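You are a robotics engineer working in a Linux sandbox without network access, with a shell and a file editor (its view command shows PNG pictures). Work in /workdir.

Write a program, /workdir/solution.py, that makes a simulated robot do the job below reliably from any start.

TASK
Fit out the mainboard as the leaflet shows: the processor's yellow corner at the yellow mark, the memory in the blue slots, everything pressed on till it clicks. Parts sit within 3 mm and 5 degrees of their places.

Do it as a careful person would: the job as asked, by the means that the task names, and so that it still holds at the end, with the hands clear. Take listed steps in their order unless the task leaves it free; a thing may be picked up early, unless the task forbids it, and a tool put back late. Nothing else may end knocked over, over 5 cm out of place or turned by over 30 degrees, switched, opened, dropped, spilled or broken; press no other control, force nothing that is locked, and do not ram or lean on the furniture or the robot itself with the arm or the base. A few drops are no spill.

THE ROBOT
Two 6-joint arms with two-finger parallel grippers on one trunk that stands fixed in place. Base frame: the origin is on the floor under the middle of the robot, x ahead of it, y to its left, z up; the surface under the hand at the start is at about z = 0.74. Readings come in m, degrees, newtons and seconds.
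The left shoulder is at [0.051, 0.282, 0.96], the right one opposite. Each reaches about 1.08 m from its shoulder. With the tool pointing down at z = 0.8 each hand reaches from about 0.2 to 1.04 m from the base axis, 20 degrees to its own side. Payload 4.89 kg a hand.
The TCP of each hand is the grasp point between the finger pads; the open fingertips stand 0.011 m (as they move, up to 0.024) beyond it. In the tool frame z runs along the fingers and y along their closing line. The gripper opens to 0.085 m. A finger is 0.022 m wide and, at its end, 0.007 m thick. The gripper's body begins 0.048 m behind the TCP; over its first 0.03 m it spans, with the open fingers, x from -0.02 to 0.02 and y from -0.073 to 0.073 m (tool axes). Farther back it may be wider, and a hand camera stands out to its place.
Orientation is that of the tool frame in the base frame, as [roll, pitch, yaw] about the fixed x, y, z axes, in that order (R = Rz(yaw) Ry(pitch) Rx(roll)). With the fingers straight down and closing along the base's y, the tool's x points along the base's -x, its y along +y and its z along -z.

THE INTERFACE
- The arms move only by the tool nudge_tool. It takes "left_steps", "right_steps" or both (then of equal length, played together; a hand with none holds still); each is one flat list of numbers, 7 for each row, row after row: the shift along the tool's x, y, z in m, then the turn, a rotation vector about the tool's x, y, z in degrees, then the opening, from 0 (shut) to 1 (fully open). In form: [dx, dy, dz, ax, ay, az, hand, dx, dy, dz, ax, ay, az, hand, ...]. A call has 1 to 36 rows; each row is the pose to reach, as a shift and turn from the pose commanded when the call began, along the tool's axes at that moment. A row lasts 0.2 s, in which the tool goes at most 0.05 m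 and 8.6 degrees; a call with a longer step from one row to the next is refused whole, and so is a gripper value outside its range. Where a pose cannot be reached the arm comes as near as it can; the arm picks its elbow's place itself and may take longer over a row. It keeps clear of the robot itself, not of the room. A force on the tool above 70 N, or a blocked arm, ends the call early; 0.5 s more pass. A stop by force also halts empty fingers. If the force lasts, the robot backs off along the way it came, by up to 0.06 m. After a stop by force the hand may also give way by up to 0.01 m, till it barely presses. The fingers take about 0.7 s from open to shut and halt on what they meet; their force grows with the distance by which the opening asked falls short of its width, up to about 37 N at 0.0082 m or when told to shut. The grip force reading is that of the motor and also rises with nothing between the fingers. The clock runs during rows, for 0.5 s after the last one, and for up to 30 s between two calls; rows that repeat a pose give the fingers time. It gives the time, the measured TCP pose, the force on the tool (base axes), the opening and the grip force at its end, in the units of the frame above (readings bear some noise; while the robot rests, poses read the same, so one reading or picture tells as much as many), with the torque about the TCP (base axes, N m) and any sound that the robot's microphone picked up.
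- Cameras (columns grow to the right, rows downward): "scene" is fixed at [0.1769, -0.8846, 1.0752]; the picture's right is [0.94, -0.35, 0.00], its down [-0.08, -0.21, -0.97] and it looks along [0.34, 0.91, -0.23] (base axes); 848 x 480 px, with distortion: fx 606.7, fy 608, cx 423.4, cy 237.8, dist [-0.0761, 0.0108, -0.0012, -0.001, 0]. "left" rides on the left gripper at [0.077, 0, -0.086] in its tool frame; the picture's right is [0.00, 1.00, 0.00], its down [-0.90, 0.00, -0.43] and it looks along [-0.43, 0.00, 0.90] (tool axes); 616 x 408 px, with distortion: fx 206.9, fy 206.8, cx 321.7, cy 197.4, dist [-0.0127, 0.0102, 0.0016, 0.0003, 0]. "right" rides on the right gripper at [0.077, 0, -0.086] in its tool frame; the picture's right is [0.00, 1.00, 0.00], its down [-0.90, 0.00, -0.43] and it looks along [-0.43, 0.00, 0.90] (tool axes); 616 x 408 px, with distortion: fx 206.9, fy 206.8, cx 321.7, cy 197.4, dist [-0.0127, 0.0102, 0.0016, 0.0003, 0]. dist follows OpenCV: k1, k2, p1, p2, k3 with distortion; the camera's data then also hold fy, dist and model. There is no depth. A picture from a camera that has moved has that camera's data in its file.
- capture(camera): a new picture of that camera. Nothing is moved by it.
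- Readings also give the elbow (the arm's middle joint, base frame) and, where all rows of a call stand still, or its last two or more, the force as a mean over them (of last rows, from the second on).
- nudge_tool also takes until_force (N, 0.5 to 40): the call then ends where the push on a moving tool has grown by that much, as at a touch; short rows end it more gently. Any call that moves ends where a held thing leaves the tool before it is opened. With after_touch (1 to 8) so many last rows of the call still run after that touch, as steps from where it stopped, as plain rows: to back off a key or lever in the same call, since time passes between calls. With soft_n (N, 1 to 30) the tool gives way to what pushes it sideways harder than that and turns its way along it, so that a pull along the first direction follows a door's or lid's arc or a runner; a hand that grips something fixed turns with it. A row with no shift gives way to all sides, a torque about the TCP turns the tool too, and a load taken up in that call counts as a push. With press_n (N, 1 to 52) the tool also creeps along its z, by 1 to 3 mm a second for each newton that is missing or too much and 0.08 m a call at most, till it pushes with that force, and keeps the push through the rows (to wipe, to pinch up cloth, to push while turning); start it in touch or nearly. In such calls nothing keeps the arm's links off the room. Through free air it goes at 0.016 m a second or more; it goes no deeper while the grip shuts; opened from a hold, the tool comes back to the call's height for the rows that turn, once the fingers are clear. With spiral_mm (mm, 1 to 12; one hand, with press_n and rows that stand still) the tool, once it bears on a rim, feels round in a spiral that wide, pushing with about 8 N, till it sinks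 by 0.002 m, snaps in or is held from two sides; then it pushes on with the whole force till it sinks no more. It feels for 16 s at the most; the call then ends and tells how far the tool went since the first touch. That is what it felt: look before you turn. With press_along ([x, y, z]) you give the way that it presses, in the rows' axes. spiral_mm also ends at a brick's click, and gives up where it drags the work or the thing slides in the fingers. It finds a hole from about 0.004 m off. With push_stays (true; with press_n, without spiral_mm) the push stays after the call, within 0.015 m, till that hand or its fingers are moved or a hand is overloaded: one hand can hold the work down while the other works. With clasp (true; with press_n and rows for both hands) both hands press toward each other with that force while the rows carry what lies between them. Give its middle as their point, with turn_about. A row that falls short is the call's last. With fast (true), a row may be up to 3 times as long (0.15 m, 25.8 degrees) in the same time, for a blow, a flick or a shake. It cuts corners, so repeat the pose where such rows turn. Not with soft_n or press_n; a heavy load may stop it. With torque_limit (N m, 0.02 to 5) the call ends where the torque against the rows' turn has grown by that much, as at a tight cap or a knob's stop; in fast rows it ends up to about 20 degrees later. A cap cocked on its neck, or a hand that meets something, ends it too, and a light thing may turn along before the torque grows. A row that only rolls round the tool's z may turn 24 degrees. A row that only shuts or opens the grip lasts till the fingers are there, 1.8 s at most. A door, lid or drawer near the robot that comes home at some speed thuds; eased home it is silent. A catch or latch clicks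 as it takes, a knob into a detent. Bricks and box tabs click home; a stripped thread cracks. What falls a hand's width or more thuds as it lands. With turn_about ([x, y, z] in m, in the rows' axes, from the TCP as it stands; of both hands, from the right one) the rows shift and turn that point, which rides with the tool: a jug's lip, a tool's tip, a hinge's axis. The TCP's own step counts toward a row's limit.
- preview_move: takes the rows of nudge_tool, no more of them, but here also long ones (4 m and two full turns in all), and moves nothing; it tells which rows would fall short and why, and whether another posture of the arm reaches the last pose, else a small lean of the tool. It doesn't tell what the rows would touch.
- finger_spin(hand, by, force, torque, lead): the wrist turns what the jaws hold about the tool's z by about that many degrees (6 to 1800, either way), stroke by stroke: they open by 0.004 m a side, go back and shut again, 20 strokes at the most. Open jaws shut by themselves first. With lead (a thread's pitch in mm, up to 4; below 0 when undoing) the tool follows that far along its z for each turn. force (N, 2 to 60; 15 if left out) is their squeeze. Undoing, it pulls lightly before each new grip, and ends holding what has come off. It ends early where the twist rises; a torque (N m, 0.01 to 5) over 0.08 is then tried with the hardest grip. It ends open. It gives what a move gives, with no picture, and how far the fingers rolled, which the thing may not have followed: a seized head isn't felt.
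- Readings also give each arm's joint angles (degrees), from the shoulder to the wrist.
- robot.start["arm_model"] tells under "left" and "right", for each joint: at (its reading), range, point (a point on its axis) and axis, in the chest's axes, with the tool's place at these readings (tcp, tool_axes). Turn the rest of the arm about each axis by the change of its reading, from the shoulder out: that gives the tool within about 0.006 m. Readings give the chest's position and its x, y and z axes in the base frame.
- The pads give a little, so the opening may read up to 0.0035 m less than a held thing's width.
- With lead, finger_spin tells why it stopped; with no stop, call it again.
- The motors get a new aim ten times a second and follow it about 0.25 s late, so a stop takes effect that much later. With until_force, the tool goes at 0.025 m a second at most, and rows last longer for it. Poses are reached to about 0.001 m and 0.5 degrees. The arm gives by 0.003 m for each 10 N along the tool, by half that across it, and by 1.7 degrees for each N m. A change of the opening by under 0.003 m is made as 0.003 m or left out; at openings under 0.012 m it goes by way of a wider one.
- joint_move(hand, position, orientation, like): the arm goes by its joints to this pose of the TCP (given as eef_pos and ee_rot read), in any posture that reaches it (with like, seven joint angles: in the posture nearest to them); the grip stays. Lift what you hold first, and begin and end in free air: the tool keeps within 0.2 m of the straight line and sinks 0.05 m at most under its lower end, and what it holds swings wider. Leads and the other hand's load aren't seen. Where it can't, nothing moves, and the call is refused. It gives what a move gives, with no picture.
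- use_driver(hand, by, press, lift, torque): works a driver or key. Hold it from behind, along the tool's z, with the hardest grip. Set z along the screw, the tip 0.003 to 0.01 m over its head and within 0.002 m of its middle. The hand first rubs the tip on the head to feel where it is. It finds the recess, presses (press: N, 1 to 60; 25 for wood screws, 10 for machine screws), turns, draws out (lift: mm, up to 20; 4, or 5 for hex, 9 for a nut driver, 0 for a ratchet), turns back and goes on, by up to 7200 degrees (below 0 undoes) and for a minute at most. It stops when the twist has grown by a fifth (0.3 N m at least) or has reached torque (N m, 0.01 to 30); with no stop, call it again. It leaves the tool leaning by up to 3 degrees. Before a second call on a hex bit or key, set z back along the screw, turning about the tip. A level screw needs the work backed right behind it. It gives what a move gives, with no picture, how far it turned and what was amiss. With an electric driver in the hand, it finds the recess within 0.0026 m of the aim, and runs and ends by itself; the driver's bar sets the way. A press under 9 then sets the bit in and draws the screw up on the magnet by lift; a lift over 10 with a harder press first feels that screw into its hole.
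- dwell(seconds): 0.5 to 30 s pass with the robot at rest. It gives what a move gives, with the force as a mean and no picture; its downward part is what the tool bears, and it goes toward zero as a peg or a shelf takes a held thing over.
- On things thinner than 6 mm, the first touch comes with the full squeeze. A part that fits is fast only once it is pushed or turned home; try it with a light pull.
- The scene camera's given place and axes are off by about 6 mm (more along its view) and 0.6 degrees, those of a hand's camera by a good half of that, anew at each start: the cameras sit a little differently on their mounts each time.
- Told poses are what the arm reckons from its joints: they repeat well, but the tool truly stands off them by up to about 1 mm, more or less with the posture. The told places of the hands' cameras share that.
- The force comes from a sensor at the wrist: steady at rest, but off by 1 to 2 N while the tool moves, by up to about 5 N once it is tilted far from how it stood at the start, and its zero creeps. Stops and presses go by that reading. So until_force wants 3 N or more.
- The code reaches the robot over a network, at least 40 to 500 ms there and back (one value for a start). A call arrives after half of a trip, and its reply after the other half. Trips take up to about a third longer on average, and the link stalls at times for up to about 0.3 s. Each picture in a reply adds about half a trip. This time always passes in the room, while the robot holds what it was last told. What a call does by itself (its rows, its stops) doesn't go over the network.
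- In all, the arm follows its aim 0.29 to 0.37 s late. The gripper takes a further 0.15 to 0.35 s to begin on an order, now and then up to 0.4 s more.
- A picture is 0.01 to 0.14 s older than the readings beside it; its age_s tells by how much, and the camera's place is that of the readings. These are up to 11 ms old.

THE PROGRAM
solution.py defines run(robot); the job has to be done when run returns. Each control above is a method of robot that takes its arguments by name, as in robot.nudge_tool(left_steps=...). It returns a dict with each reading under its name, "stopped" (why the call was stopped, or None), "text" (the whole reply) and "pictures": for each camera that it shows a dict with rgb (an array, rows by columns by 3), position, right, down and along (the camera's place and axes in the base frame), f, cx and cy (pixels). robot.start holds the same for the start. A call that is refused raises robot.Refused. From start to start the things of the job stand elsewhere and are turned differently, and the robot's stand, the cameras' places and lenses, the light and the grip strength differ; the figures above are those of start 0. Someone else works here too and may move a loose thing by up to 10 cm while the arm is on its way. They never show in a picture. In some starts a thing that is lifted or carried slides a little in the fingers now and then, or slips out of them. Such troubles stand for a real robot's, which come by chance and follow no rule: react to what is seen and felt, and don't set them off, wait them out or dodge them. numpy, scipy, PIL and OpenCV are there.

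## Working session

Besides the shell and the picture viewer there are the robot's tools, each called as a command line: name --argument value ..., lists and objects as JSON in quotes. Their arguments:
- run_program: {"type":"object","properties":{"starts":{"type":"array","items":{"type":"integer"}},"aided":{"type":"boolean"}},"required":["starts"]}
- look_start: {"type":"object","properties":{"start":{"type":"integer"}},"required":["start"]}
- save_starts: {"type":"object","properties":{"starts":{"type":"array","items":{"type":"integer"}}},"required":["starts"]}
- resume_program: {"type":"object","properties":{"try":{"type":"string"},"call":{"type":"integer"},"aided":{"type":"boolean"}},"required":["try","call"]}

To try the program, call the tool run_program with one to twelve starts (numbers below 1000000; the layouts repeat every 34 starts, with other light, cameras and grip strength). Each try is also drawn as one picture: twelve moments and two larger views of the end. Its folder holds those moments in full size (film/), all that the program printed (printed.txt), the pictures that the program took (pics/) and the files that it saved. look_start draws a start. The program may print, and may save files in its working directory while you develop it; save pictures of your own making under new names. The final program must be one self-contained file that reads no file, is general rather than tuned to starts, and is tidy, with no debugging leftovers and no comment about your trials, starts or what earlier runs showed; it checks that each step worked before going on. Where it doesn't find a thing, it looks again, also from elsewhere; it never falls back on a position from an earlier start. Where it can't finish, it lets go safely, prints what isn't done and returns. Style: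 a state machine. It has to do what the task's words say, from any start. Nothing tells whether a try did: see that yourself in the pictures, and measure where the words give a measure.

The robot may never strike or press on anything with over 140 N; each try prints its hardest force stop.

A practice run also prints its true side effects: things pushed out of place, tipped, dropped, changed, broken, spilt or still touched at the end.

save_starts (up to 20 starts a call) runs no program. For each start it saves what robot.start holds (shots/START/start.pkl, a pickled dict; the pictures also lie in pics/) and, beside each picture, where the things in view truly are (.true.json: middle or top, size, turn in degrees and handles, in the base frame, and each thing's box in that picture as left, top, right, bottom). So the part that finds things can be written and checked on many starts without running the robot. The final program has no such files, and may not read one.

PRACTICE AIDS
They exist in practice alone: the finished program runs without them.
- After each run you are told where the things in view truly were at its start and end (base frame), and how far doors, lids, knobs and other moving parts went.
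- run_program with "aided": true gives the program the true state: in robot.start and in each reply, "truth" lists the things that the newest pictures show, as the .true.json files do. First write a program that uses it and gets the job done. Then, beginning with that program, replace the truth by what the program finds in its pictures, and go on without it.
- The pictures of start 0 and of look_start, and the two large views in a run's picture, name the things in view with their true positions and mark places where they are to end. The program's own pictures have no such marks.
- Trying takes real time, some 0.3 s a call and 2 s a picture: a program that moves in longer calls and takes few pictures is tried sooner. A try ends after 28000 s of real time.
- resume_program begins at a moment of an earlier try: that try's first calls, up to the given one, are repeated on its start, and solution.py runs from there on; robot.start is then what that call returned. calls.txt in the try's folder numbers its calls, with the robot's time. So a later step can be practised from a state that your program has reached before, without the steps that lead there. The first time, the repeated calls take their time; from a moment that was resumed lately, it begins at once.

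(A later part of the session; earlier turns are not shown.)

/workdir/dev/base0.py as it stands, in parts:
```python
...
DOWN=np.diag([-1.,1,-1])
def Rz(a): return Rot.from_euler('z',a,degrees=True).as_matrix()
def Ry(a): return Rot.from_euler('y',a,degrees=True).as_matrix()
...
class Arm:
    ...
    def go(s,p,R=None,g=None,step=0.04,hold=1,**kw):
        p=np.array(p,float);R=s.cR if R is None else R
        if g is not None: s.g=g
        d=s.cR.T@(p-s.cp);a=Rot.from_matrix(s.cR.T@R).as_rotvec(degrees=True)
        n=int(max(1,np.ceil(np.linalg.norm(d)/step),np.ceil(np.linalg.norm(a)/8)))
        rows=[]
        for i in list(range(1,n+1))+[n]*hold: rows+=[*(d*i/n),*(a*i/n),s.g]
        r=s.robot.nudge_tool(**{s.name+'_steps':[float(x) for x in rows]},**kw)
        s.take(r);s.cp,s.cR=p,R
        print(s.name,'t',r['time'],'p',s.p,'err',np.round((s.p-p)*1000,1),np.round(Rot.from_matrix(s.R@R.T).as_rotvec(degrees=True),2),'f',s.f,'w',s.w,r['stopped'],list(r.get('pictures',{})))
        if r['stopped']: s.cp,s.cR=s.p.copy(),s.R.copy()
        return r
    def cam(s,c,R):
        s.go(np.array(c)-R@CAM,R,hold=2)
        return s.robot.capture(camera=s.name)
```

View /tmp/m0.png

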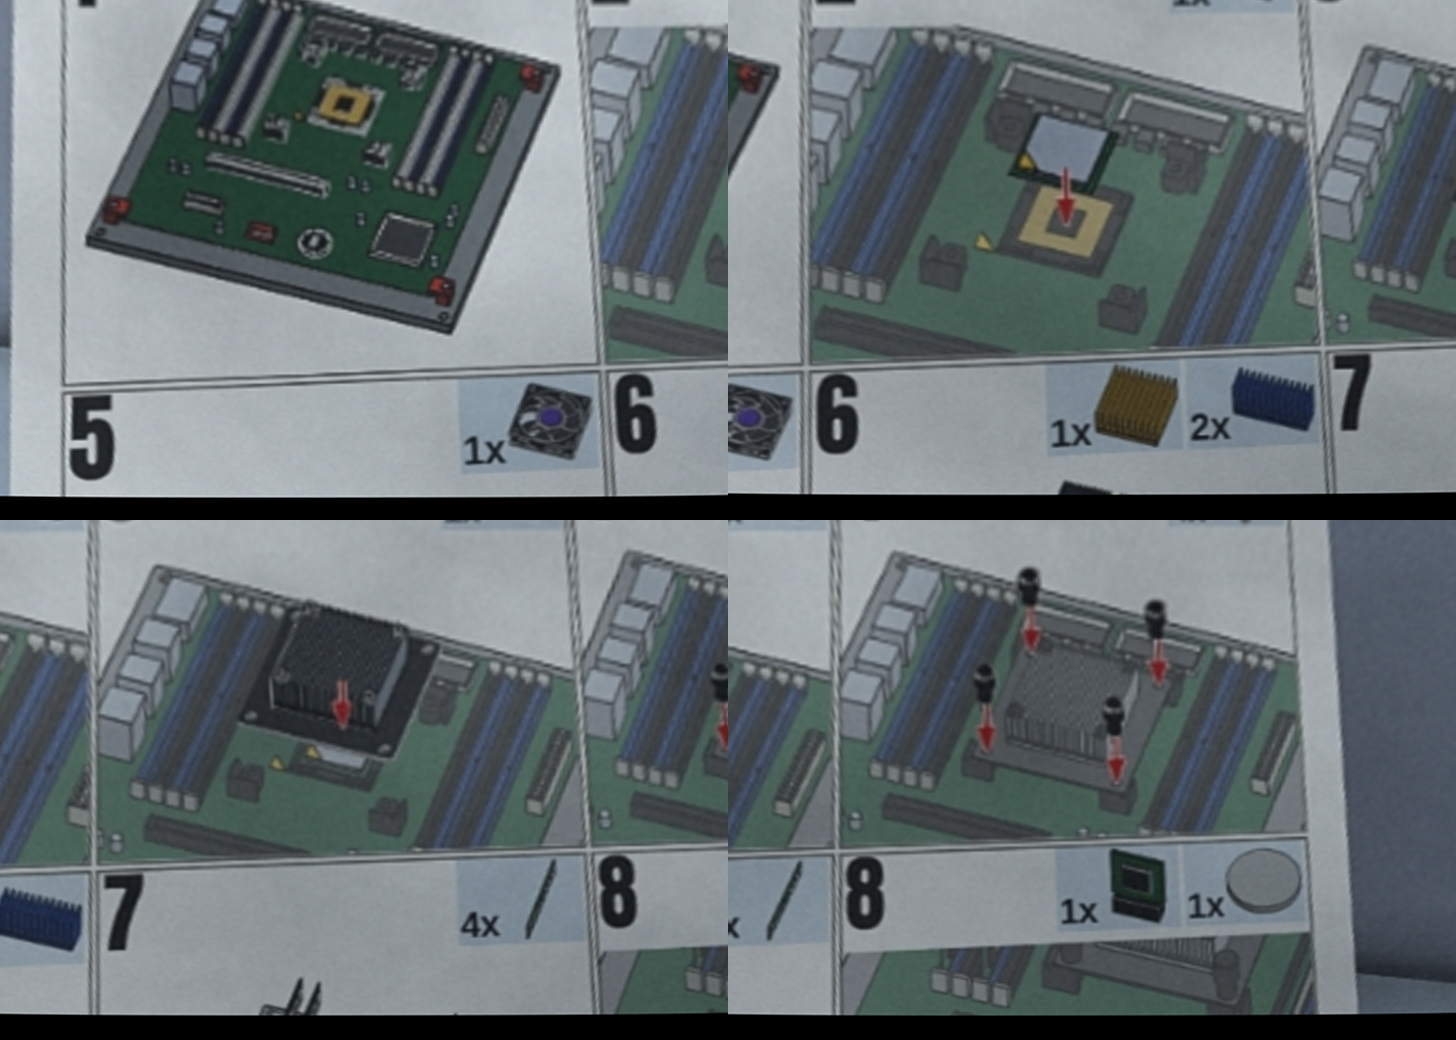

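View /tmp/m1.png

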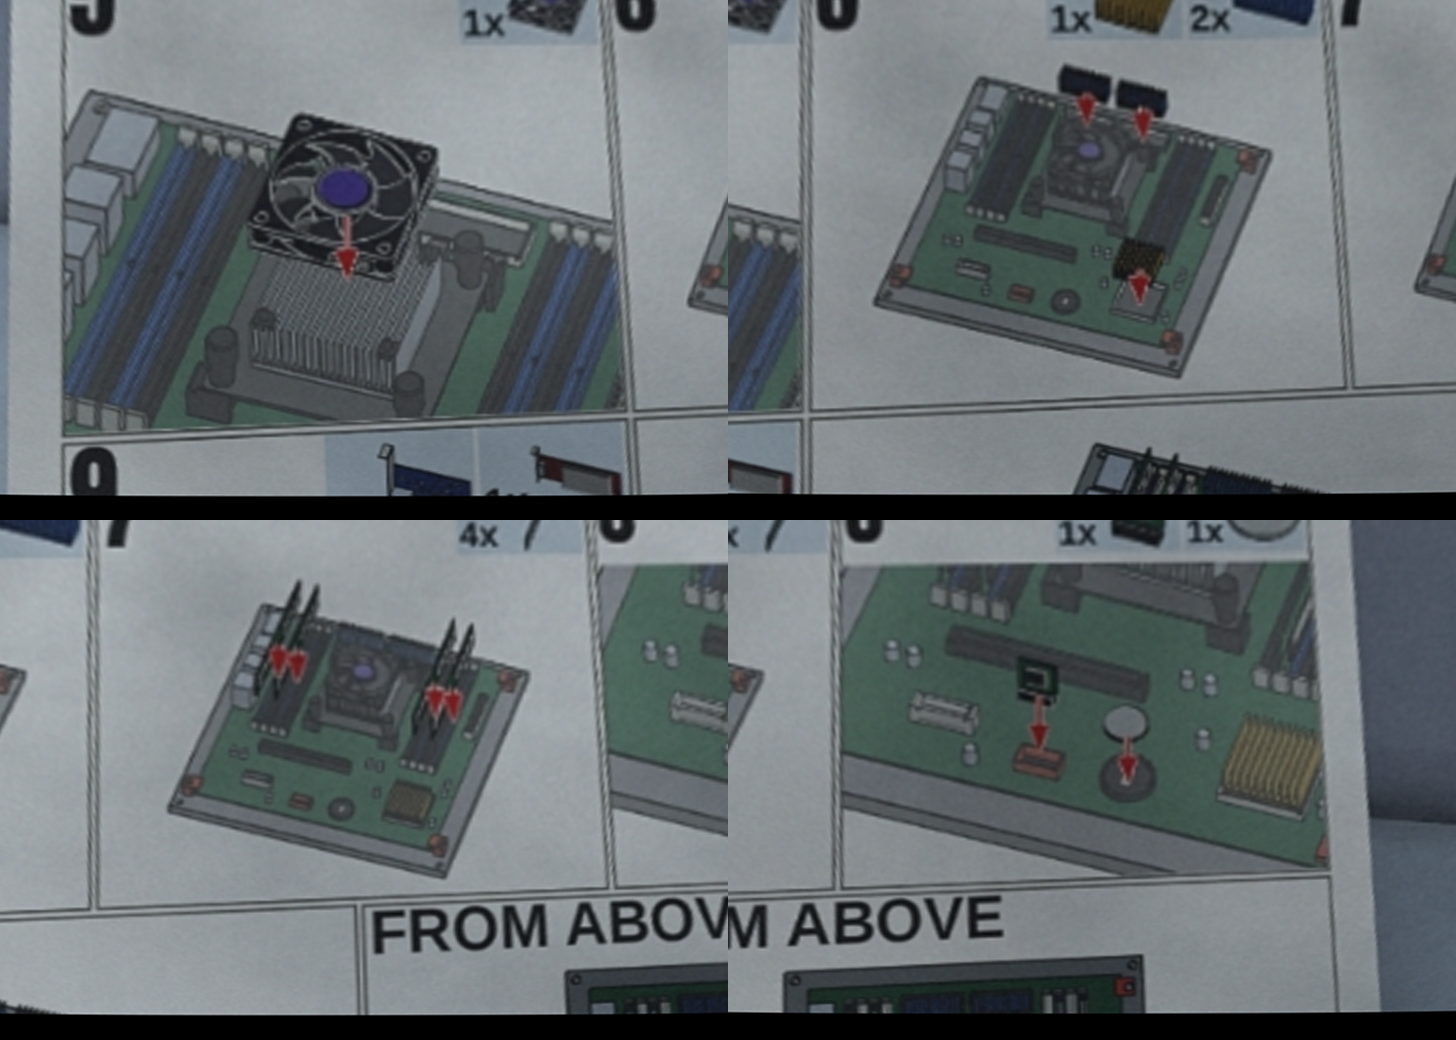

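View /tmp/m2.png

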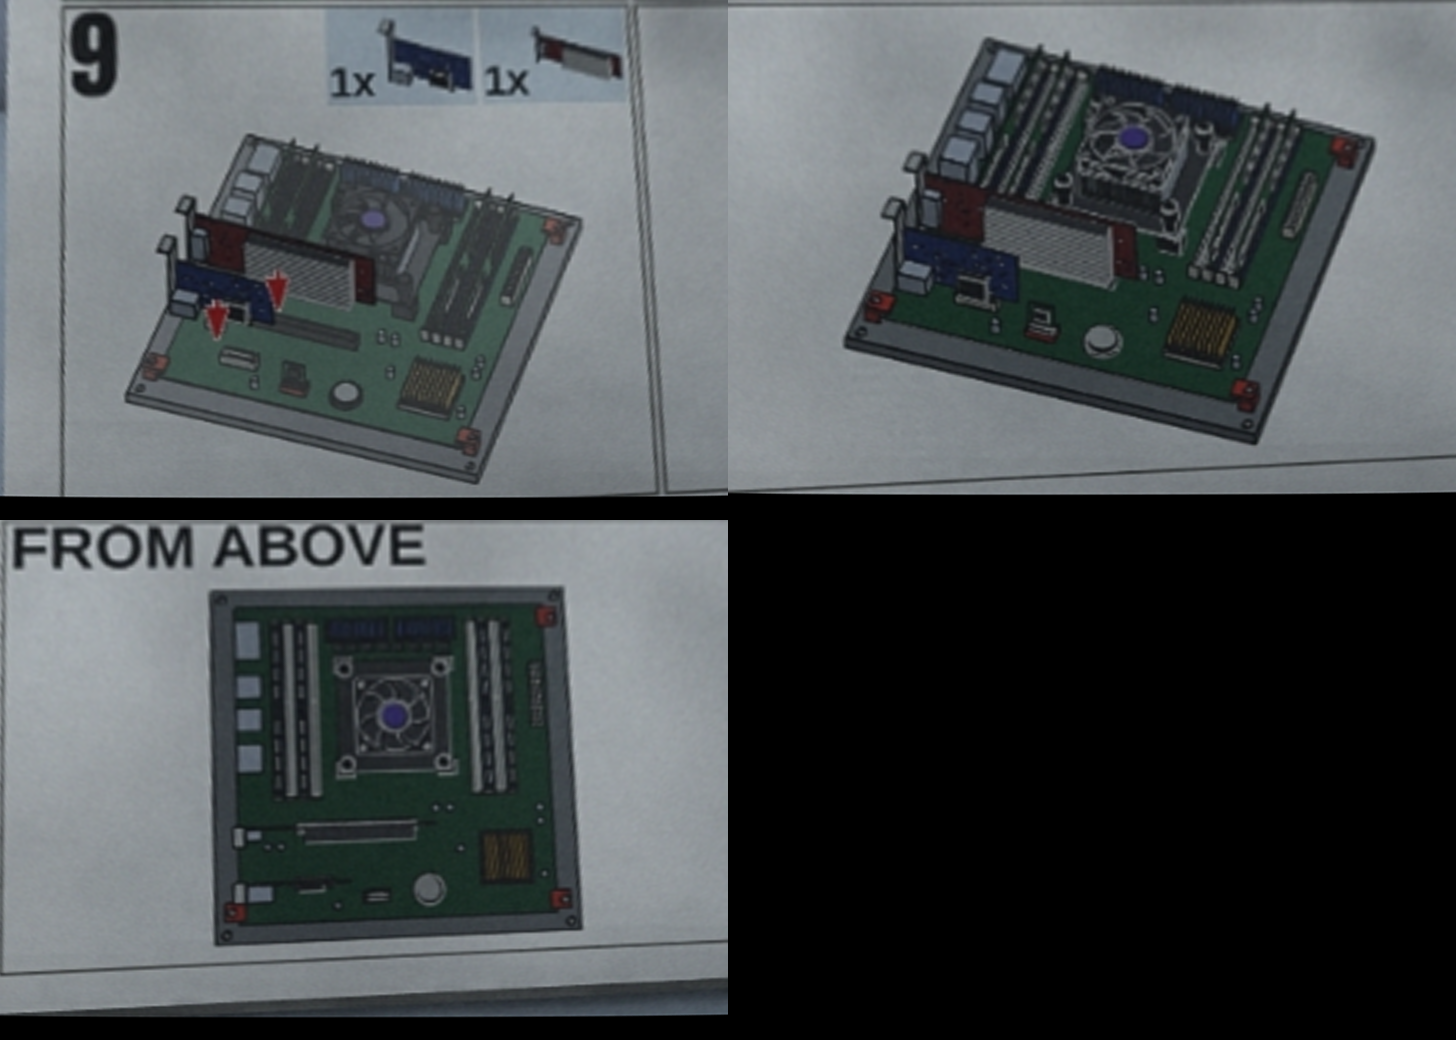

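```bash
cd /workdir
python3 - <<'E'
import pickle,cv2,numpy as np
for s in range(40):
    d=pickle.load(open(f'shots/{s}/start.pkl','rb'))['pictures']
    o=f'{s}'
    for c in ['left','right']:
        p=d[c];g=cv2.cvtColor(p['rgb'],cv2.COLOR_RGB2GRAY).astype(np.float32)
        gm=lambda g:np.hypot(cv2.Sobel(g,-1,1,0),cv2.Sobel(g,-1,0,1))
        a=gm(g);b=gm(cv2.GaussianBlur(g,(0,0),1.5))
        n=np.median(np.abs(g-cv2.GaussianBlur(g,(0,0),1.5)))
        o+=f" | {c} sharp {np.percentile(a,99)/np.percentile(b,99):.2f} noise {n:.1f} mean {g[:230].mean():.0f} f {p['f']} {p['cx']} {p['cy']} {p['dist'][0]}"
    print(o)
E
```

```text
0 | left sharp 1.75 noise 1.9 mean 102 f 206.9 321.7 197.4 -0.0127 | right sharp 2.05 noise 1.5 mean 96 f 206.9 321.7 197.4 -0.0127
1 | left sharp 2.08 noise 1.5 mean 86 f 206.9 321.7 197.4 -0.0127 | right sharp 1.74 noise 0.9 mean 81 f 206.9 321.7 197.4 -0.0127
2 | left sharp 1.91 noise 1.2 mean 136 f 206.9 321.7 197.4 -0.0127 | right sharp 1.91 noise 1.2 mean 100 f 206.9 321.7 197.4 -0.0127
3 | left sharp 2.29 noise 1.3 mean 119 f 206.9 321.7 197.4 -0.0127 | right sharp 1.50 noise 0.9 mean 131 f 206.9 321.7 197.4 -0.0127
4 | left sharp 1.92 noise 1.1 mean 126 f 206.9 321.7 197.4 -0.0127 | right sharp 1.92 noise 0.9 mean 103 f 206.9 321.7 197.4 -0.0127
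5 | left sharp 1.89 noise 1.3 mean 109 f 206.9 321.7 197.4 -0.0127 | right sharp 1.68 noise 1.3 mean 105 f 206.9 321.7 197.4 -0.0127
6 | left sharp 1.81 noise 2.0 mean 128 f 206.9 321.7 197.4 -0.0127 | right sharp 1.90 noise 1.0 mean 96 f 206.9 321.7 197.4 -0.0127
7 | left sharp 1.62 noise 1.2 mean 121 f 206.9 321.7 197.4 -0.0127 | right sharp 1.76 noise 1.1 mean 124 f 206.9 321.7 197.4 -0.0127
8 | left sharp 2.14 noise 1.2 mean 123 f 206.9 321.7 197.4 -0.0127 | right sharp 1.77 noise 1.4 mean 98 f 206.9 321.7 197.4 -0.0127
9 | left sharp 1.87 noise 1.0 mean 119 f 206.9 321.7 197.4 -0.0127 | right sharp 1.93 noise 1.3 mean 100 f 206.9 321.7 197.4 -0.0127
10 | left sharp 2.22 noise 2.1 mean 114 f 206.9 321.7 197.4 -0.0127 | right sharp 1.79 noise 1.3 mean 95 f 206.9 321.7 197.4 -0.0127
11 | left sharp 1.81 noise 1.7 mean 94 f 206.9 321.7 197.4 -0.0127 | right sharp 1.85 noise 1.1 mean 109 f 206.9 321.7 197.4 -0.0127
12 | left sharp 1.63 noise 1.1 mean 95 f 206.9 321.7 197.4 -0.0127 | right sharp 1.84 noise 1.8 mean 103 f 206.9 321.7 197.4 -0.0127
13 | left sharp 1.86 noise 1.7 mean 129 f 206.9 321.7 197.4 -0.0127 | right sharp 1.79 noise 2.0 mean 98 f 206.9 321.7 197.4 -0.0127
14 | left sharp 2.02 noise 2.2 mean 122 f 206.9 321.7 197.4 -0.0127 | right sharp 1.76 noise 1.0 mean 93 f 206.9 321.7 197.4 -0.0127
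15 | left sharp 1.56 noise 1.0 mean 108 f 206.9 321.7 197.4 -0.0127 | right sharp 2.02 noise 0.9 mean 100 f 206.9 321.7 197.4 -0.0127
16 | left sharp 1.98 noise 1.8 mean 144 f 206.9 321.7 197.4 -0.0127 | right sharp 1.98 noise 1.2 mean 137 f 206.9 321.7 197.4 -0.0127
17 | left sharp 2.07 noise 1.9 mean 116 f 206.9 321.7 197.4 -0.0127 | right sharp 2.14 noise 1.2 mean 99 f 206.9 321.7 197.4 -0.0127
18 | left sharp 1.81 noise 2.1 mean 95 f 206.9 321.7 197.4 -0.0127 | right sharp 1.73 noise 0.9 mean 75 f 206.9 321.7 197.4 -0.0127
19 | left sharp 1.97 noise 1.0 mean 130 f 206.9 321.7 197.4 -0.0127 | right sharp 1.52 noise 1.0 mean 102 f 206.9 321.7 197.4 -0.0127
20 | left sharp 2.11 noise 1.5 mean 128 f 206.9 321.7 197.4 -0.0127 | right sharp 1.85 noise 0.9 mean 121 f 206.9 321.7 197.4 -0.0127
21 | left sharp 2.19 noise 1.8 mean 118 f 206.9 321.7 197.4 -0.0127 | right sharp 1.73 noise 1.4 mean 114 f 206.9 321.7 197.4 -0.0127
22 | left sharp 1.86 noise 1.0 mean 115 f 206.9 321.7 197.4 -0.0127 | right sharp 2.11 noise 1.3 mean 102 f 206.9 321.7 197.4 -0.0127
23 | left sharp 1.96 noise 1.0 mean 156 f 206.9 321.7 197.4 -0.0127 | right sharp 2.20 noise 1.2 mean 121 f 206.9 321.7 197.4 -0.0127
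24 | left sharp 1.96 noise 1.8 mean 105 f 206.9 321.7 197.4 -0.0127 | right sharp 2.17 noise 1.0 mean 83 f 206.9 321.7 197.4 -0.0127
25 | left sharp 1.93 noise 1.1 mean 115 f 206.9 321.7 197.4 -0.0127 | right sharp 1.83 noise 1.5 mean 92 f 206.9 321.7 197.4 -0.0127
26 | left sharp 1.80 noise 1.6 mean 140 f 206.9 321.7 197.4 -0.0127 | right sharp 2.09 noise 1.0 mean 135 f 206.9 321.7 197.4 -0.0127
27 | left sharp 2.16 noise 1.4 mean 85 f 206.9 321.7 197.4 -0.0127 | right sharp 2.00 noise 0.8 mean 73 f 206.9 321.7 197.4 -0.0127
28 | left sharp 2.05 noise 1.5 mean 124 f 206.9 321.7 197.4 -0.0127 | right sharp 2.12 noise 2.1 mean 97 f 206.9 321.7 197.4 -0.0127
29 | left sharp 2.25 noise 2.0 mean 134 f 206.9 321.7 197.4 -0.0127 | right sharp 1.76 noise 0.9 mean 111 f 206.9 321.7 197.4 -0.0127
30 | left sharp 1.81 noise 1.0 mean 110 f 206.9 321.7 197.4 -0.0127 | right sharp 1.73 noise 1.8 mean 103 f 206.9 321.7 197.4 -0.0127
31 | left sharp 2.05 noise 1.1 mean 113 f 206.9 321.7 197.4 -0.0127 | right sharp 2.01 noise 1.3 mean 99 f 206.9 321.7 197.4 -0.0127
32 | left sharp 2.05 noise 1.6 mean 100 f 206.9 321.7 197.4 -0.0127 | right sharp 1.86 noise 1.3 mean 105 f 206.9 321.7 197.4 -0.0127
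33 | left sharp 2.13 noise 1.9 mean 103 f 206.9 321.7 197.4 -0.0127 | right sharp 1.85 noise 1.0 mean 87 f 206.9 321.7 197.4 -0.0127
34 | left sharp 1.61 noise 1.3 mean 128 f 206.9 321.7 197.4 -0.0127 | right sharp 2.14 noise 1.6 mean 117 f 206.9 321.7 197.4 -0.0127
35 | left sharp 1.61 noise 2.0 mean 104 f 206.9 321.7 197.4 -0.0127 | right sharp 1.57 noise 1.2 mean 84 f 206.9 321.7 197.4 -0.0127
36 | left sharp 1.89 noise 0.9 mean 114 f 206.9 321.7 197.4 -0.0127 | right sharp 1.64 noise 1.4 mean 92 f 206.9 321.7 197.4 -0.0127
37 | left sharp 2.28 noise 1.3 mean 162 f 206.9 321.7 197.4 -0.0127 | right sharp 1.58 noise 1.3 mean 122 f 206.9 321.7 197.4 -0.0127
38 | left sharp 1.98 noise 1.1 mean 118 f 206.9 321.7 197.4 -0.0127 | right sharp 2.09 noise 1.1 mean 87 f 206.9 321.7 197.4 -0.0127
39 | left sharp 2.16 noise 1.0 mean 108 f 206.9 321.7 197.4 -0.0127 | right sharp 1.79 noise 1.4 mean 94 f 206.9 321.7 197.4 -0.0127
```

```bash
cd /workdir; cat dev/base0.py - > solution.py <<'E'
def run(robot):
    O=np.array([0,-0.1,0])
    A=Arm(robot,'right');B=Arm(robot,'left')
    B.go([0.45,0.55,1.1],DOWN)
    A.go([0.55,-0.25,0.95],DOWN)
    k=1
    for x in [0.40,0.455,0.51,0.565,0.62]:
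        for y in [-0.055,0.005,0.065,0.125][::k]:
            A.cam(O+[x,y,0.905],DOWN)
        k=-k
    for yaw,c in [(60,[0.5,0.0]),(100,[0.55,-0.02]),(135,[0.58,0.0]),(-60,[0.48,0.1]),(-100,[0.52,0.1]),(-135,[0.56,0.08])]:
        if yaw==-60: A.cam(O+[0.47,0.04,1.0],DOWN)
        A.cam(O+[*c,0.93],Rz(yaw)@DOWN)
    A.cam(O+[0.50,0.04,0.96],Ry(20)@DOWN)
    def around(A,P,d=0.135,yaws=(0,90,-90),top=True):
        P=O+P
        A.go(P+[0,0,0.12],DOWN)
        if top: A.cam(P+[0,0,d],DOWN)
        for yaw in yaws:
            R=Rz(yaw)@Ry(-25)@DOWN
            if yaw<0: A.go(P+[0,0,0.08],DOWN)
            A.cam(P+Rz(yaw)@[-0.075,0,0.085],R)
        A.go(P+[0,0,0.12],DOWN)
    around(A,[0.363,-0.175,0.757],0.12)
    around(A,[0.49,-0.29,0.78],0.115)
    around(A,[0.519,-0.143,0.776],0.115)
    around(A,[0.719,-0.199,0.755],0.115,(0,-60))
    around(A,[0.353,0.117,0.764],0.125,(0,60))
    A.go([0.5,-0.5,1.05],DOWN)
    B.go([0.55,0.1,1.0],DOWN)
    for yaw,c in [(0,[0.45,0.04]),(60,[0.5,0.0]),(100,[0.55,-0.02]),(0,[0.52,0.1]),(-60,[0.48,0.1]),(-100,[0.52,0.1])]:
        B.cam(O+[*c,0.93],Rz(yaw)@DOWN)
    B.cam(O+[0.5,0.2,0.98],DOWN)
    B.cam(O+[0.42,0.2,0.98],DOWN)
    around(B,[0.573,0.30,0.79],0.12,(90,-90))
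    around(B,[0.395,0.33,0.825],0.115,(0,90,-90))
    B.cam(O+[0.368,0.235,0.94],DOWN)
    B.cam(O+[0.368,0.18,0.94],Rz(80)@DOWN)
    B.cam(O+[0.27,0.25,0.94],DOWN)
    B.cam(O+[0.26,0.25,0.885],DOWN)
    B.cam(O+[0.26,0.25,1.0],DOWN)
E
sed -i 's/^        print(s.name,/        if r["stopped"] or np.abs(s.p-p).max()>0.001: print(s.name,/' solution.py dev/base0.py
```

```text
(no output)
```

run_program --starts '[23]' --aided true

```text
start 23: the program ran to its end; ended at 258 s after 156 calls; force stops 0; side effects: none; picture: runs/005_start23/film.png
truly, at the start (base frame, m): processor middle [0.368, -0.252, 0.756], turned -87.0 degrees; processor heat sink middle [0.519, -0.243, 0.758], turned 109.0 degrees; coin cell middle [0.363, -0.309, 0.756], turned -90.0 degrees; push pin middle [0.473, -0.375, 0.762], turned -90.0 degrees; push pin middle [0.513, -0.375, 0.762], turned -90.0 degrees; push pin middle [0.553, -0.375, 0.762], turned -90.0 degrees; push pin middle [0.593, -0.375, 0.762], turned -90.0 degrees; cooler fan middle [0.719, -0.299, 0.747], turned 144.0 degrees; memory stick middle [0.573, 0.269, 0.76], turned -90.0 degrees; memory stick middle [0.573, 0.233, 0.76], turned -90.0 degrees; memory stick middle [0.573, 0.197, 0.76], turned -90.0 degrees; memory stick middle [0.573, 0.161, 0.76], turned -90.0 degrees; red video card middle [0.424, 0.223, 0.784], turned -90.0 degrees; blue network card middle [0.366, 0.235, 0.784], turned -90.0 degrees; security module middle [0.368, 0.147, 0.757], turned -90.0 degrees; narrow heat sink middle [0.353, 0.017, 0.752], turned 121.0 degrees
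truly, at the end (base frame, m): processor middle [0.368, -0.252, 0.756], turned -87.0 degrees; processor heat sink middle [0.519, -0.243, 0.758], turned 109.0 degrees; coin cell middle [0.363, -0.309, 0.756], turned -90.0 degrees; push pin middle [0.473, -0.375, 0.762], turned -90.0 degrees; push pin middle [0.513, -0.375, 0.762], turned -90.0 degrees; push pin middle [0.553, -0.375, 0.762], turned -90.0 degrees; push pin middle [0.593, -0.375, 0.762], turned -90.0 degrees; cooler fan middle [0.719, -0.299, 0.747], turned 144.0 degrees; memory stick middle [0.573, 0.269, 0.76], turned -90.0 degrees; memory stick middle [0.573, 0.233, 0.76], turned -90.0 degrees; memory stick middle [0.573, 0.197, 0.76], turned -90.0 degrees; memory stick middle [0.573, 0.161, 0.76], turned -90.0 degrees; red video card middle [0.424, 0.223, 0.784], turned -90.0 degrees; blue network card middle [0.366, 0.235, 0.784], turned -90.0 degrees; security module middle [0.368, 0.147, 0.757], turned -90.0 degrees; narrow heat sink middle [0.353, 0.017, 0.752], turned 121.0 degrees
2 -1.000e-01] [  -0.24   11.2  -116.76] f [ 0.2 -0.2  1. ] w 0.0852 None []
right t 117.8 p [ 0.3447 -0.5858  0.8003] err [-251.3 -342.8   -4.7] [  -0.17   11.1  -116.77] f [ 0.1 -0.4  1.3] w 0.0852 None []
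right t 120.4 p [ 0.3667 -0.5468  0.8153] err [-1.834e+02 -3.038e+02 -3.000e-01] [  -0.2    11.23 -116.7 ] f [-0.1 -0.4  0.3] w 0.0852 None []
right t 124.6 p [ 0.4087 -0.5332  0.8132] err [-110.3 -321.3   -2.4] [  -0.43   11.29 -116.78] f [-0.3 -1.2 -0.7] w 0.0852 None []
right t 128.5 p [ 0.3849 -0.5247  0.8569] err [-134.1 -281.7    0.9] [  -0.35   11.14 -116.67] f [0.  0.  0.4] w 0.0852 None []
right t 132.2 p [ 0.3531 -0.5057  0.822 ] err [-165.9 -231.6    6.4] [ 6.0000e-02  1.1290e+01 -1.1676e+02] f [ 0.7 -0.3  1.9] w 0.0852 None []
right t 136.2 p [ 0.3876 -0.5301  0.8965] err [-131.4 -287.1    0.5] [  -0.2    10.94 -116.89] f [-0.1  0.1  0.5] w 0.0852 None []
right t 138.5 p [ 0.245  -0.6794  0.867 ] err [-474.  -380.4   -8. ] [-1.0000e-01  1.1000e+01 -1.1688e+02] f [ 0.  -0.2  0.9] w 0.0852 None []
right t 140.4 p [ 0.2018 -0.7343  0.7707] err [-594.2 -435.3  -13.3] [  -0.12   11.27 -116.85] f [-0.1 -0.8  0.6] w 0.0852 None []
right t 142.9 p [ 0.2235 -0.6958  0.7855] err [-526.6 -396.8   -9.1] [ 1.0000e-02  1.1370e+01 -1.1677e+02] f [-0.3  0.2  0.2] w 0.0852 None []
right t 145.3 p [ 0.2414 -0.6735  0.8281] err [-477.6 -374.5   -6.9] [-6.0000e-02  1.1160e+01 -1.1686e+02] f [-0.7  0.   0.6] w 0.0852 None []
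right t 148.4 p [ 0.2069 -0.6704  0.7898] err [-527.7 -344.4   -4.8] [  -0.12   11.59 -116.82] f [0.7 0.1 1.3] w 0.0852 None []
right t 151.8 p [ 0.2443 -0.6792  0.8675] err [-474.7 -380.2   -7.5] [  -0.15   11.25 -116.55] f [0.3 0.1 0.5] w 0.0852 None []
right t 155.5 p [ 0.6929 -0.4976  0.8624] err [ 339.9 -514.6  -21.6] [  -0.22   11.36 -116.54] f [-0.3 -0.5  0.9] w 0.0852 None []
right t 157.4 p [ 0.6505 -0.5549  0.7755] err [ 220.5 -571.9  -27.5] [  -0.21   11.36 -116.64] f [0.  0.  0.8] w 0.0852 None []
right t 159.9 p [ 0.6718 -0.5138  0.7808] err [ 287.7 -530.8  -22.8] [  -0.14   11.14 -116.66] f [-0.1  0.   0.5] w 0.0852 None []
right t 163.3 p [ 0.7028 -0.5128  0.7779] err [ 334.2 -556.8  -25.7] [ 7.000e-02  1.114e+01 -1.169e+02] f [-0.6 -0.4 -0.7] w 0.0852 None []
right t 166.6 p [ 0.6933 -0.4984  0.8624] err [ 340.3 -515.4  -21.6] [  -0.24   11.47 -116.93] f [0.1 0.  0.9] w 0.0852 None []
right t 170.5 p [ 0.2153 -0.4251  1.0719] err [-284.7   74.9   21.9] [-6.0000e-02  1.1160e+01 -1.1686e+02] f [ 0.6 -0.7  0.8] w 0.0852 None []
```

```bash
cd /workdir; head -5 runs/005_start23/printed.txt; python3 - <<'E'
import glob,json,numpy as np
for f in sorted(glob.glob('runs/005_start23/pics/*.json')):
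    j=json.load(open(f))
    if 'position' in j: print(f[22:-5],j['position'],round(np.degrees(np.arctan2(-j['right'][0],j['right'][1]))),end=' ; ')
E
```

```text
right t 84.7 p [ 0.3959 -0.2757  0.7967] err [ 1.8 -0.7  0.1] [ 0.18  0.9  -0.12] f [-0.1 -0.9 -0.6] w 0.0852 None []
right t 86.2 p [ 0.3959 -0.2756  0.7967] err [ 32.9 -31.7   0.1] [ -0.56   0.85 -90.11] f [ 0.3 -0.7 -0.1] w 0.0852 None []
right t 90.2 p [ 0.3649 -0.2748  0.8375] err [1.9 0.2 0.5] [ -0.79   0.47 -89.9 ] f [ 0.2 -0.5  0.1] w 0.0852 None []
right t 93.5 p [ 0.3359 -0.2768  0.8004] err [-27.1  29.3   3.8] [  1.95   1.06 -83.47] f [0.4 0.7 1.7] w 0.0852 None []
right t 97.5 p [ 0.3658 -0.2753  0.8809] err [ 2.8 -0.3  3.9] [  1.73   0.95 -83.4 ] f [ 0.5 -0.6 -0.1] w 0.0852 None []
000_left [0.4565, 0.1739, 1.1104] 0 ; 000_right [0.6192, -0.3645, 1.1157] 0 ; 000_scene [0.2669, -0.2414, 1.7986] -128 ; 005_right [0.3999, -0.1553, 0.9057] 0 ; 007_right [0.3999, -0.0954, 0.9051] 0 ; 010_right [0.4, -0.0349, 0.9051] 0 ; 012_right [0.4001, 0.0247, 0.9051] 0 ; 014_right [0.4556, 0.0251, 0.9053] 0 ; 017_right [0.4552, -0.0352, 0.9056] 0 ; 019_right [0.4552, -0.0953, 0.9057] 0 ; 021_right [0.4552, -0.1551, 0.9056] 0 ; 024_right [0.51, -0.1553, 0.9053] 0 ; 026_right [0.5099, -0.0953, 0.9054] 0 ; 028_right [0.5101, -0.0353, 0.9054] 0 ; 031_right [0.5101, 0.0242, 0.9052] 0 ; 033_right [0.5651, 0.0247, 0.9053] 0 ; 035_right [0.5651, -0.0353, 0.9054] 0 ; 038_right [0.5653, -0.0952, 0.9053] 0 ; 040_right [0.5649, -0.1552, 0.9051] 0 ; 042_right [0.6201, -0.1553, 0.9053] 0 ; 045_right [0.6204, -0.0953, 0.9053] 0 ; 047_right [0.6205, -0.0354, 0.9054] 0 ; 049_right [0.62, 0.0246, 0.9048] 0 ; 052_right [0.5004, -0.0999, 0.9306] 60 ; 054_right [0.5497, -0.1206, 0.9301] 100 ; 057_right [0.5803, -0.1007, 0.9304] 135 ; 060_right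 [0.4698, -0.0607, 1.0004] 0 ; 062_right [0.4803, -0.0006, 0.9304] -60 ; 065_right [0.5197, -0.0004, 0.9306] -100 ; 067_right [0.5603, -0.0206, 0.9302] -135 ; 070_right [0.5005, -0.0601, 0.9602] 0 ; 074_right [0.3629, -0.2748, 0.8778] 0 ; 076_right [0.2904, -0.2754, 0.8443] 0 ; 078_right [0.2904, -0.2754, 0.8443] 0 ; 082_right [0.4408, -0.2663, 0.8476] -173 ; 087_right [0.2604, -0.3689, 0.953] -83 ; 089_right [0.2595, -0.3618, 0.9513] -83 ; 092_right [0.2595, -0.3619, 0.9513] -83 ; 096_right [0.335, -0.4686, 0.8793] 153 ; 101_right [0.3874, -0.5293, 0.8919] -117 ; 103_right [0.4194, -0.4593, 0.869] -117 ; 106_right [0.3192, -0.492, 0.8737] -27 ; 110_right [0.451, -0.5594, 0.8528] 153 ; 115_right [0.2446, -0.6787, 0.8625] -117 ; 117_right [0.2761, -0.6085, 0.8398] -117 ; 121_right [0.3163, -0.6708, 0.8267] -177 ; 126_right [0.6932, -0.4985, 0.8675] -117 ; 128_right [0.7241, -0.4263, 0.8349] -117 ; 130_right [0.6501, -0.4309, 0.8404] -57 ; 137_left [0.4507, -0.0605, 0.9308] 0 ; 139_left [0.5, -0.1004, 0.9308] 60 ; 141_left [0.5502, -0.1203, 0.9311] 100 ; 144_left [0.5208, -0.0, 0.9307] 0 ; 146_left [0.4798, -0.0003, 0.9308] -60 ; 148_left [0.5202, -0.0008, 0.9308] -100 ; 151_left [0.5003, 0.1006, 0.9806] 0 ; 153_left [0.4206, 0.0991, 0.9811] 0 ; 156_left [0.5735, 0.1996, 0.9108] 0 ; 159_left [0.5732, 0.1252, 0.8765] 90 ; 162_left [0.5736, 0.2748, 0.8761] -90 ; 167_left [0.3956, 0.2298, 0.9407] 0 ; 169_left [0.3202, 0.2297, 0.9101] 0 ; 171_left [0.3954, 0.1549, 0.9113] 90 ; 175_left [0.3947, 0.3045, 0.9108] -90 ; 178_left [0.3681, 0.1346, 0.9404] 0 ; 181_left [0.3682, 0.0798, 0.9407] 80 ; 183_left [0.2701, 0.1496, 0.9407] 0 ; 185_left [0.26, 0.1496, 0.8856] 0 ; 187_left [0.2602, 0.1492, 1.0011] 0 ; 
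```

```bash
cd /workdir; cat > dev/mont.py <<'E'
import sys,cv2,numpy as np,glob
# mont.py run cols scale [crop x0,y0,x1,y1] ids...
run=sys.argv[1];cols=int(sys.argv[2]);k=float(sys.argv[3]);ids=sys.argv[4:]
crop=None
if ',' in ids[0]: crop=list(map(int,ids[0].split(',')));ids=ids[1:]
ims=[]
for i in ids:
    f=sorted(glob.glob(f'/workdir/runs/{run}*/pics/{i}*.png'))[0]
    im=cv2.imread(f)
    if crop: im=im[crop[1]:crop[3],crop[0]:crop[2]]
    im=(255*(im/255.)**0.8).astype(np.uint8)
    im=cv2.resize(im,None,fx=k,fy=k,interpolation=cv2.INTER_CUBIC)
    cv2.putText(im,f.split('/')[-1][:-4],(3,15),0,0.5,(0,255,255),1);ims.append(im)
H=max(i.shape[0] for i in ims);W=max(i.shape[1] for i in ims)
ims=[cv2.copyMakeBorder(i,0,H-i.shape[0],0,W-i.shape[1],0) for i in ims]
while len(ims)%cols: ims.append(ims[0]*0)
cv2.imwrite('/tmp/m.png',np.vstack([np.hstack(ims[i:i+cols]) for i in range(0,len(ims),cols)]))
E
python3 dev/mont.py 005 2 1.8 100,0,540,300 010 019 028 035
```

```text
(no output)
```

View /tmp/m.png

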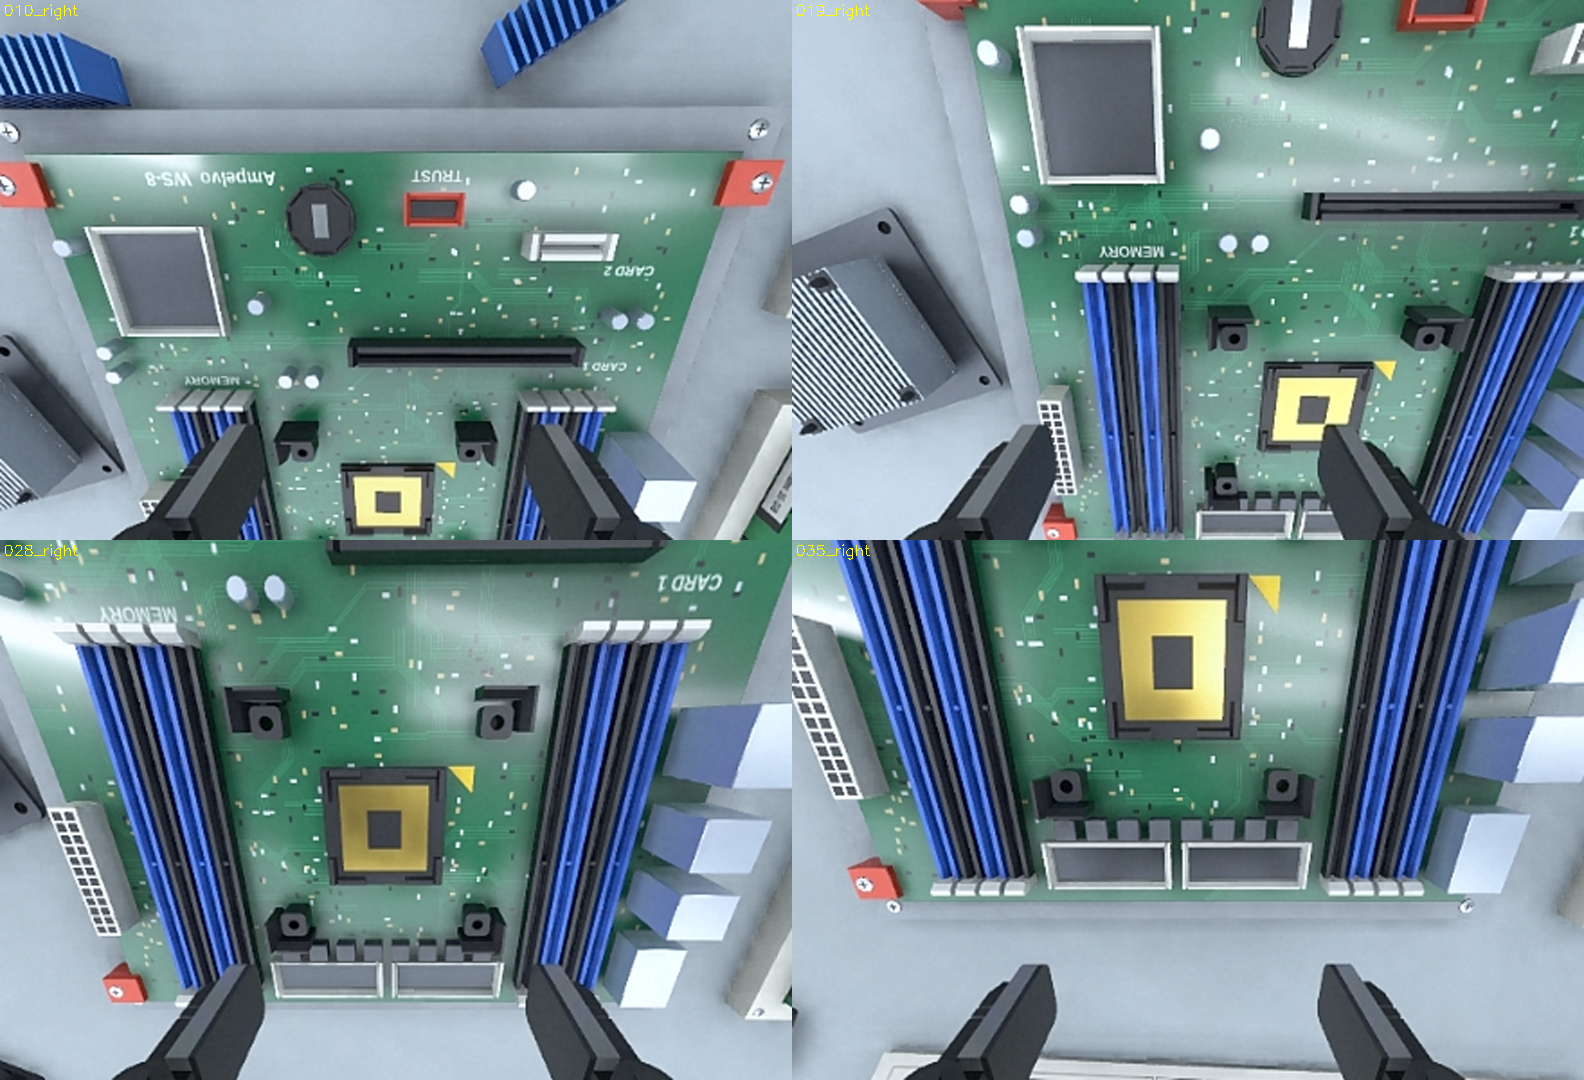

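```bash
cd /workdir; python3 dev/mont.py 005 3 1.3 120,0,520,280 074 076 156 159 162 167 169 171 175 178 181 185
```

```text
(no output)
```

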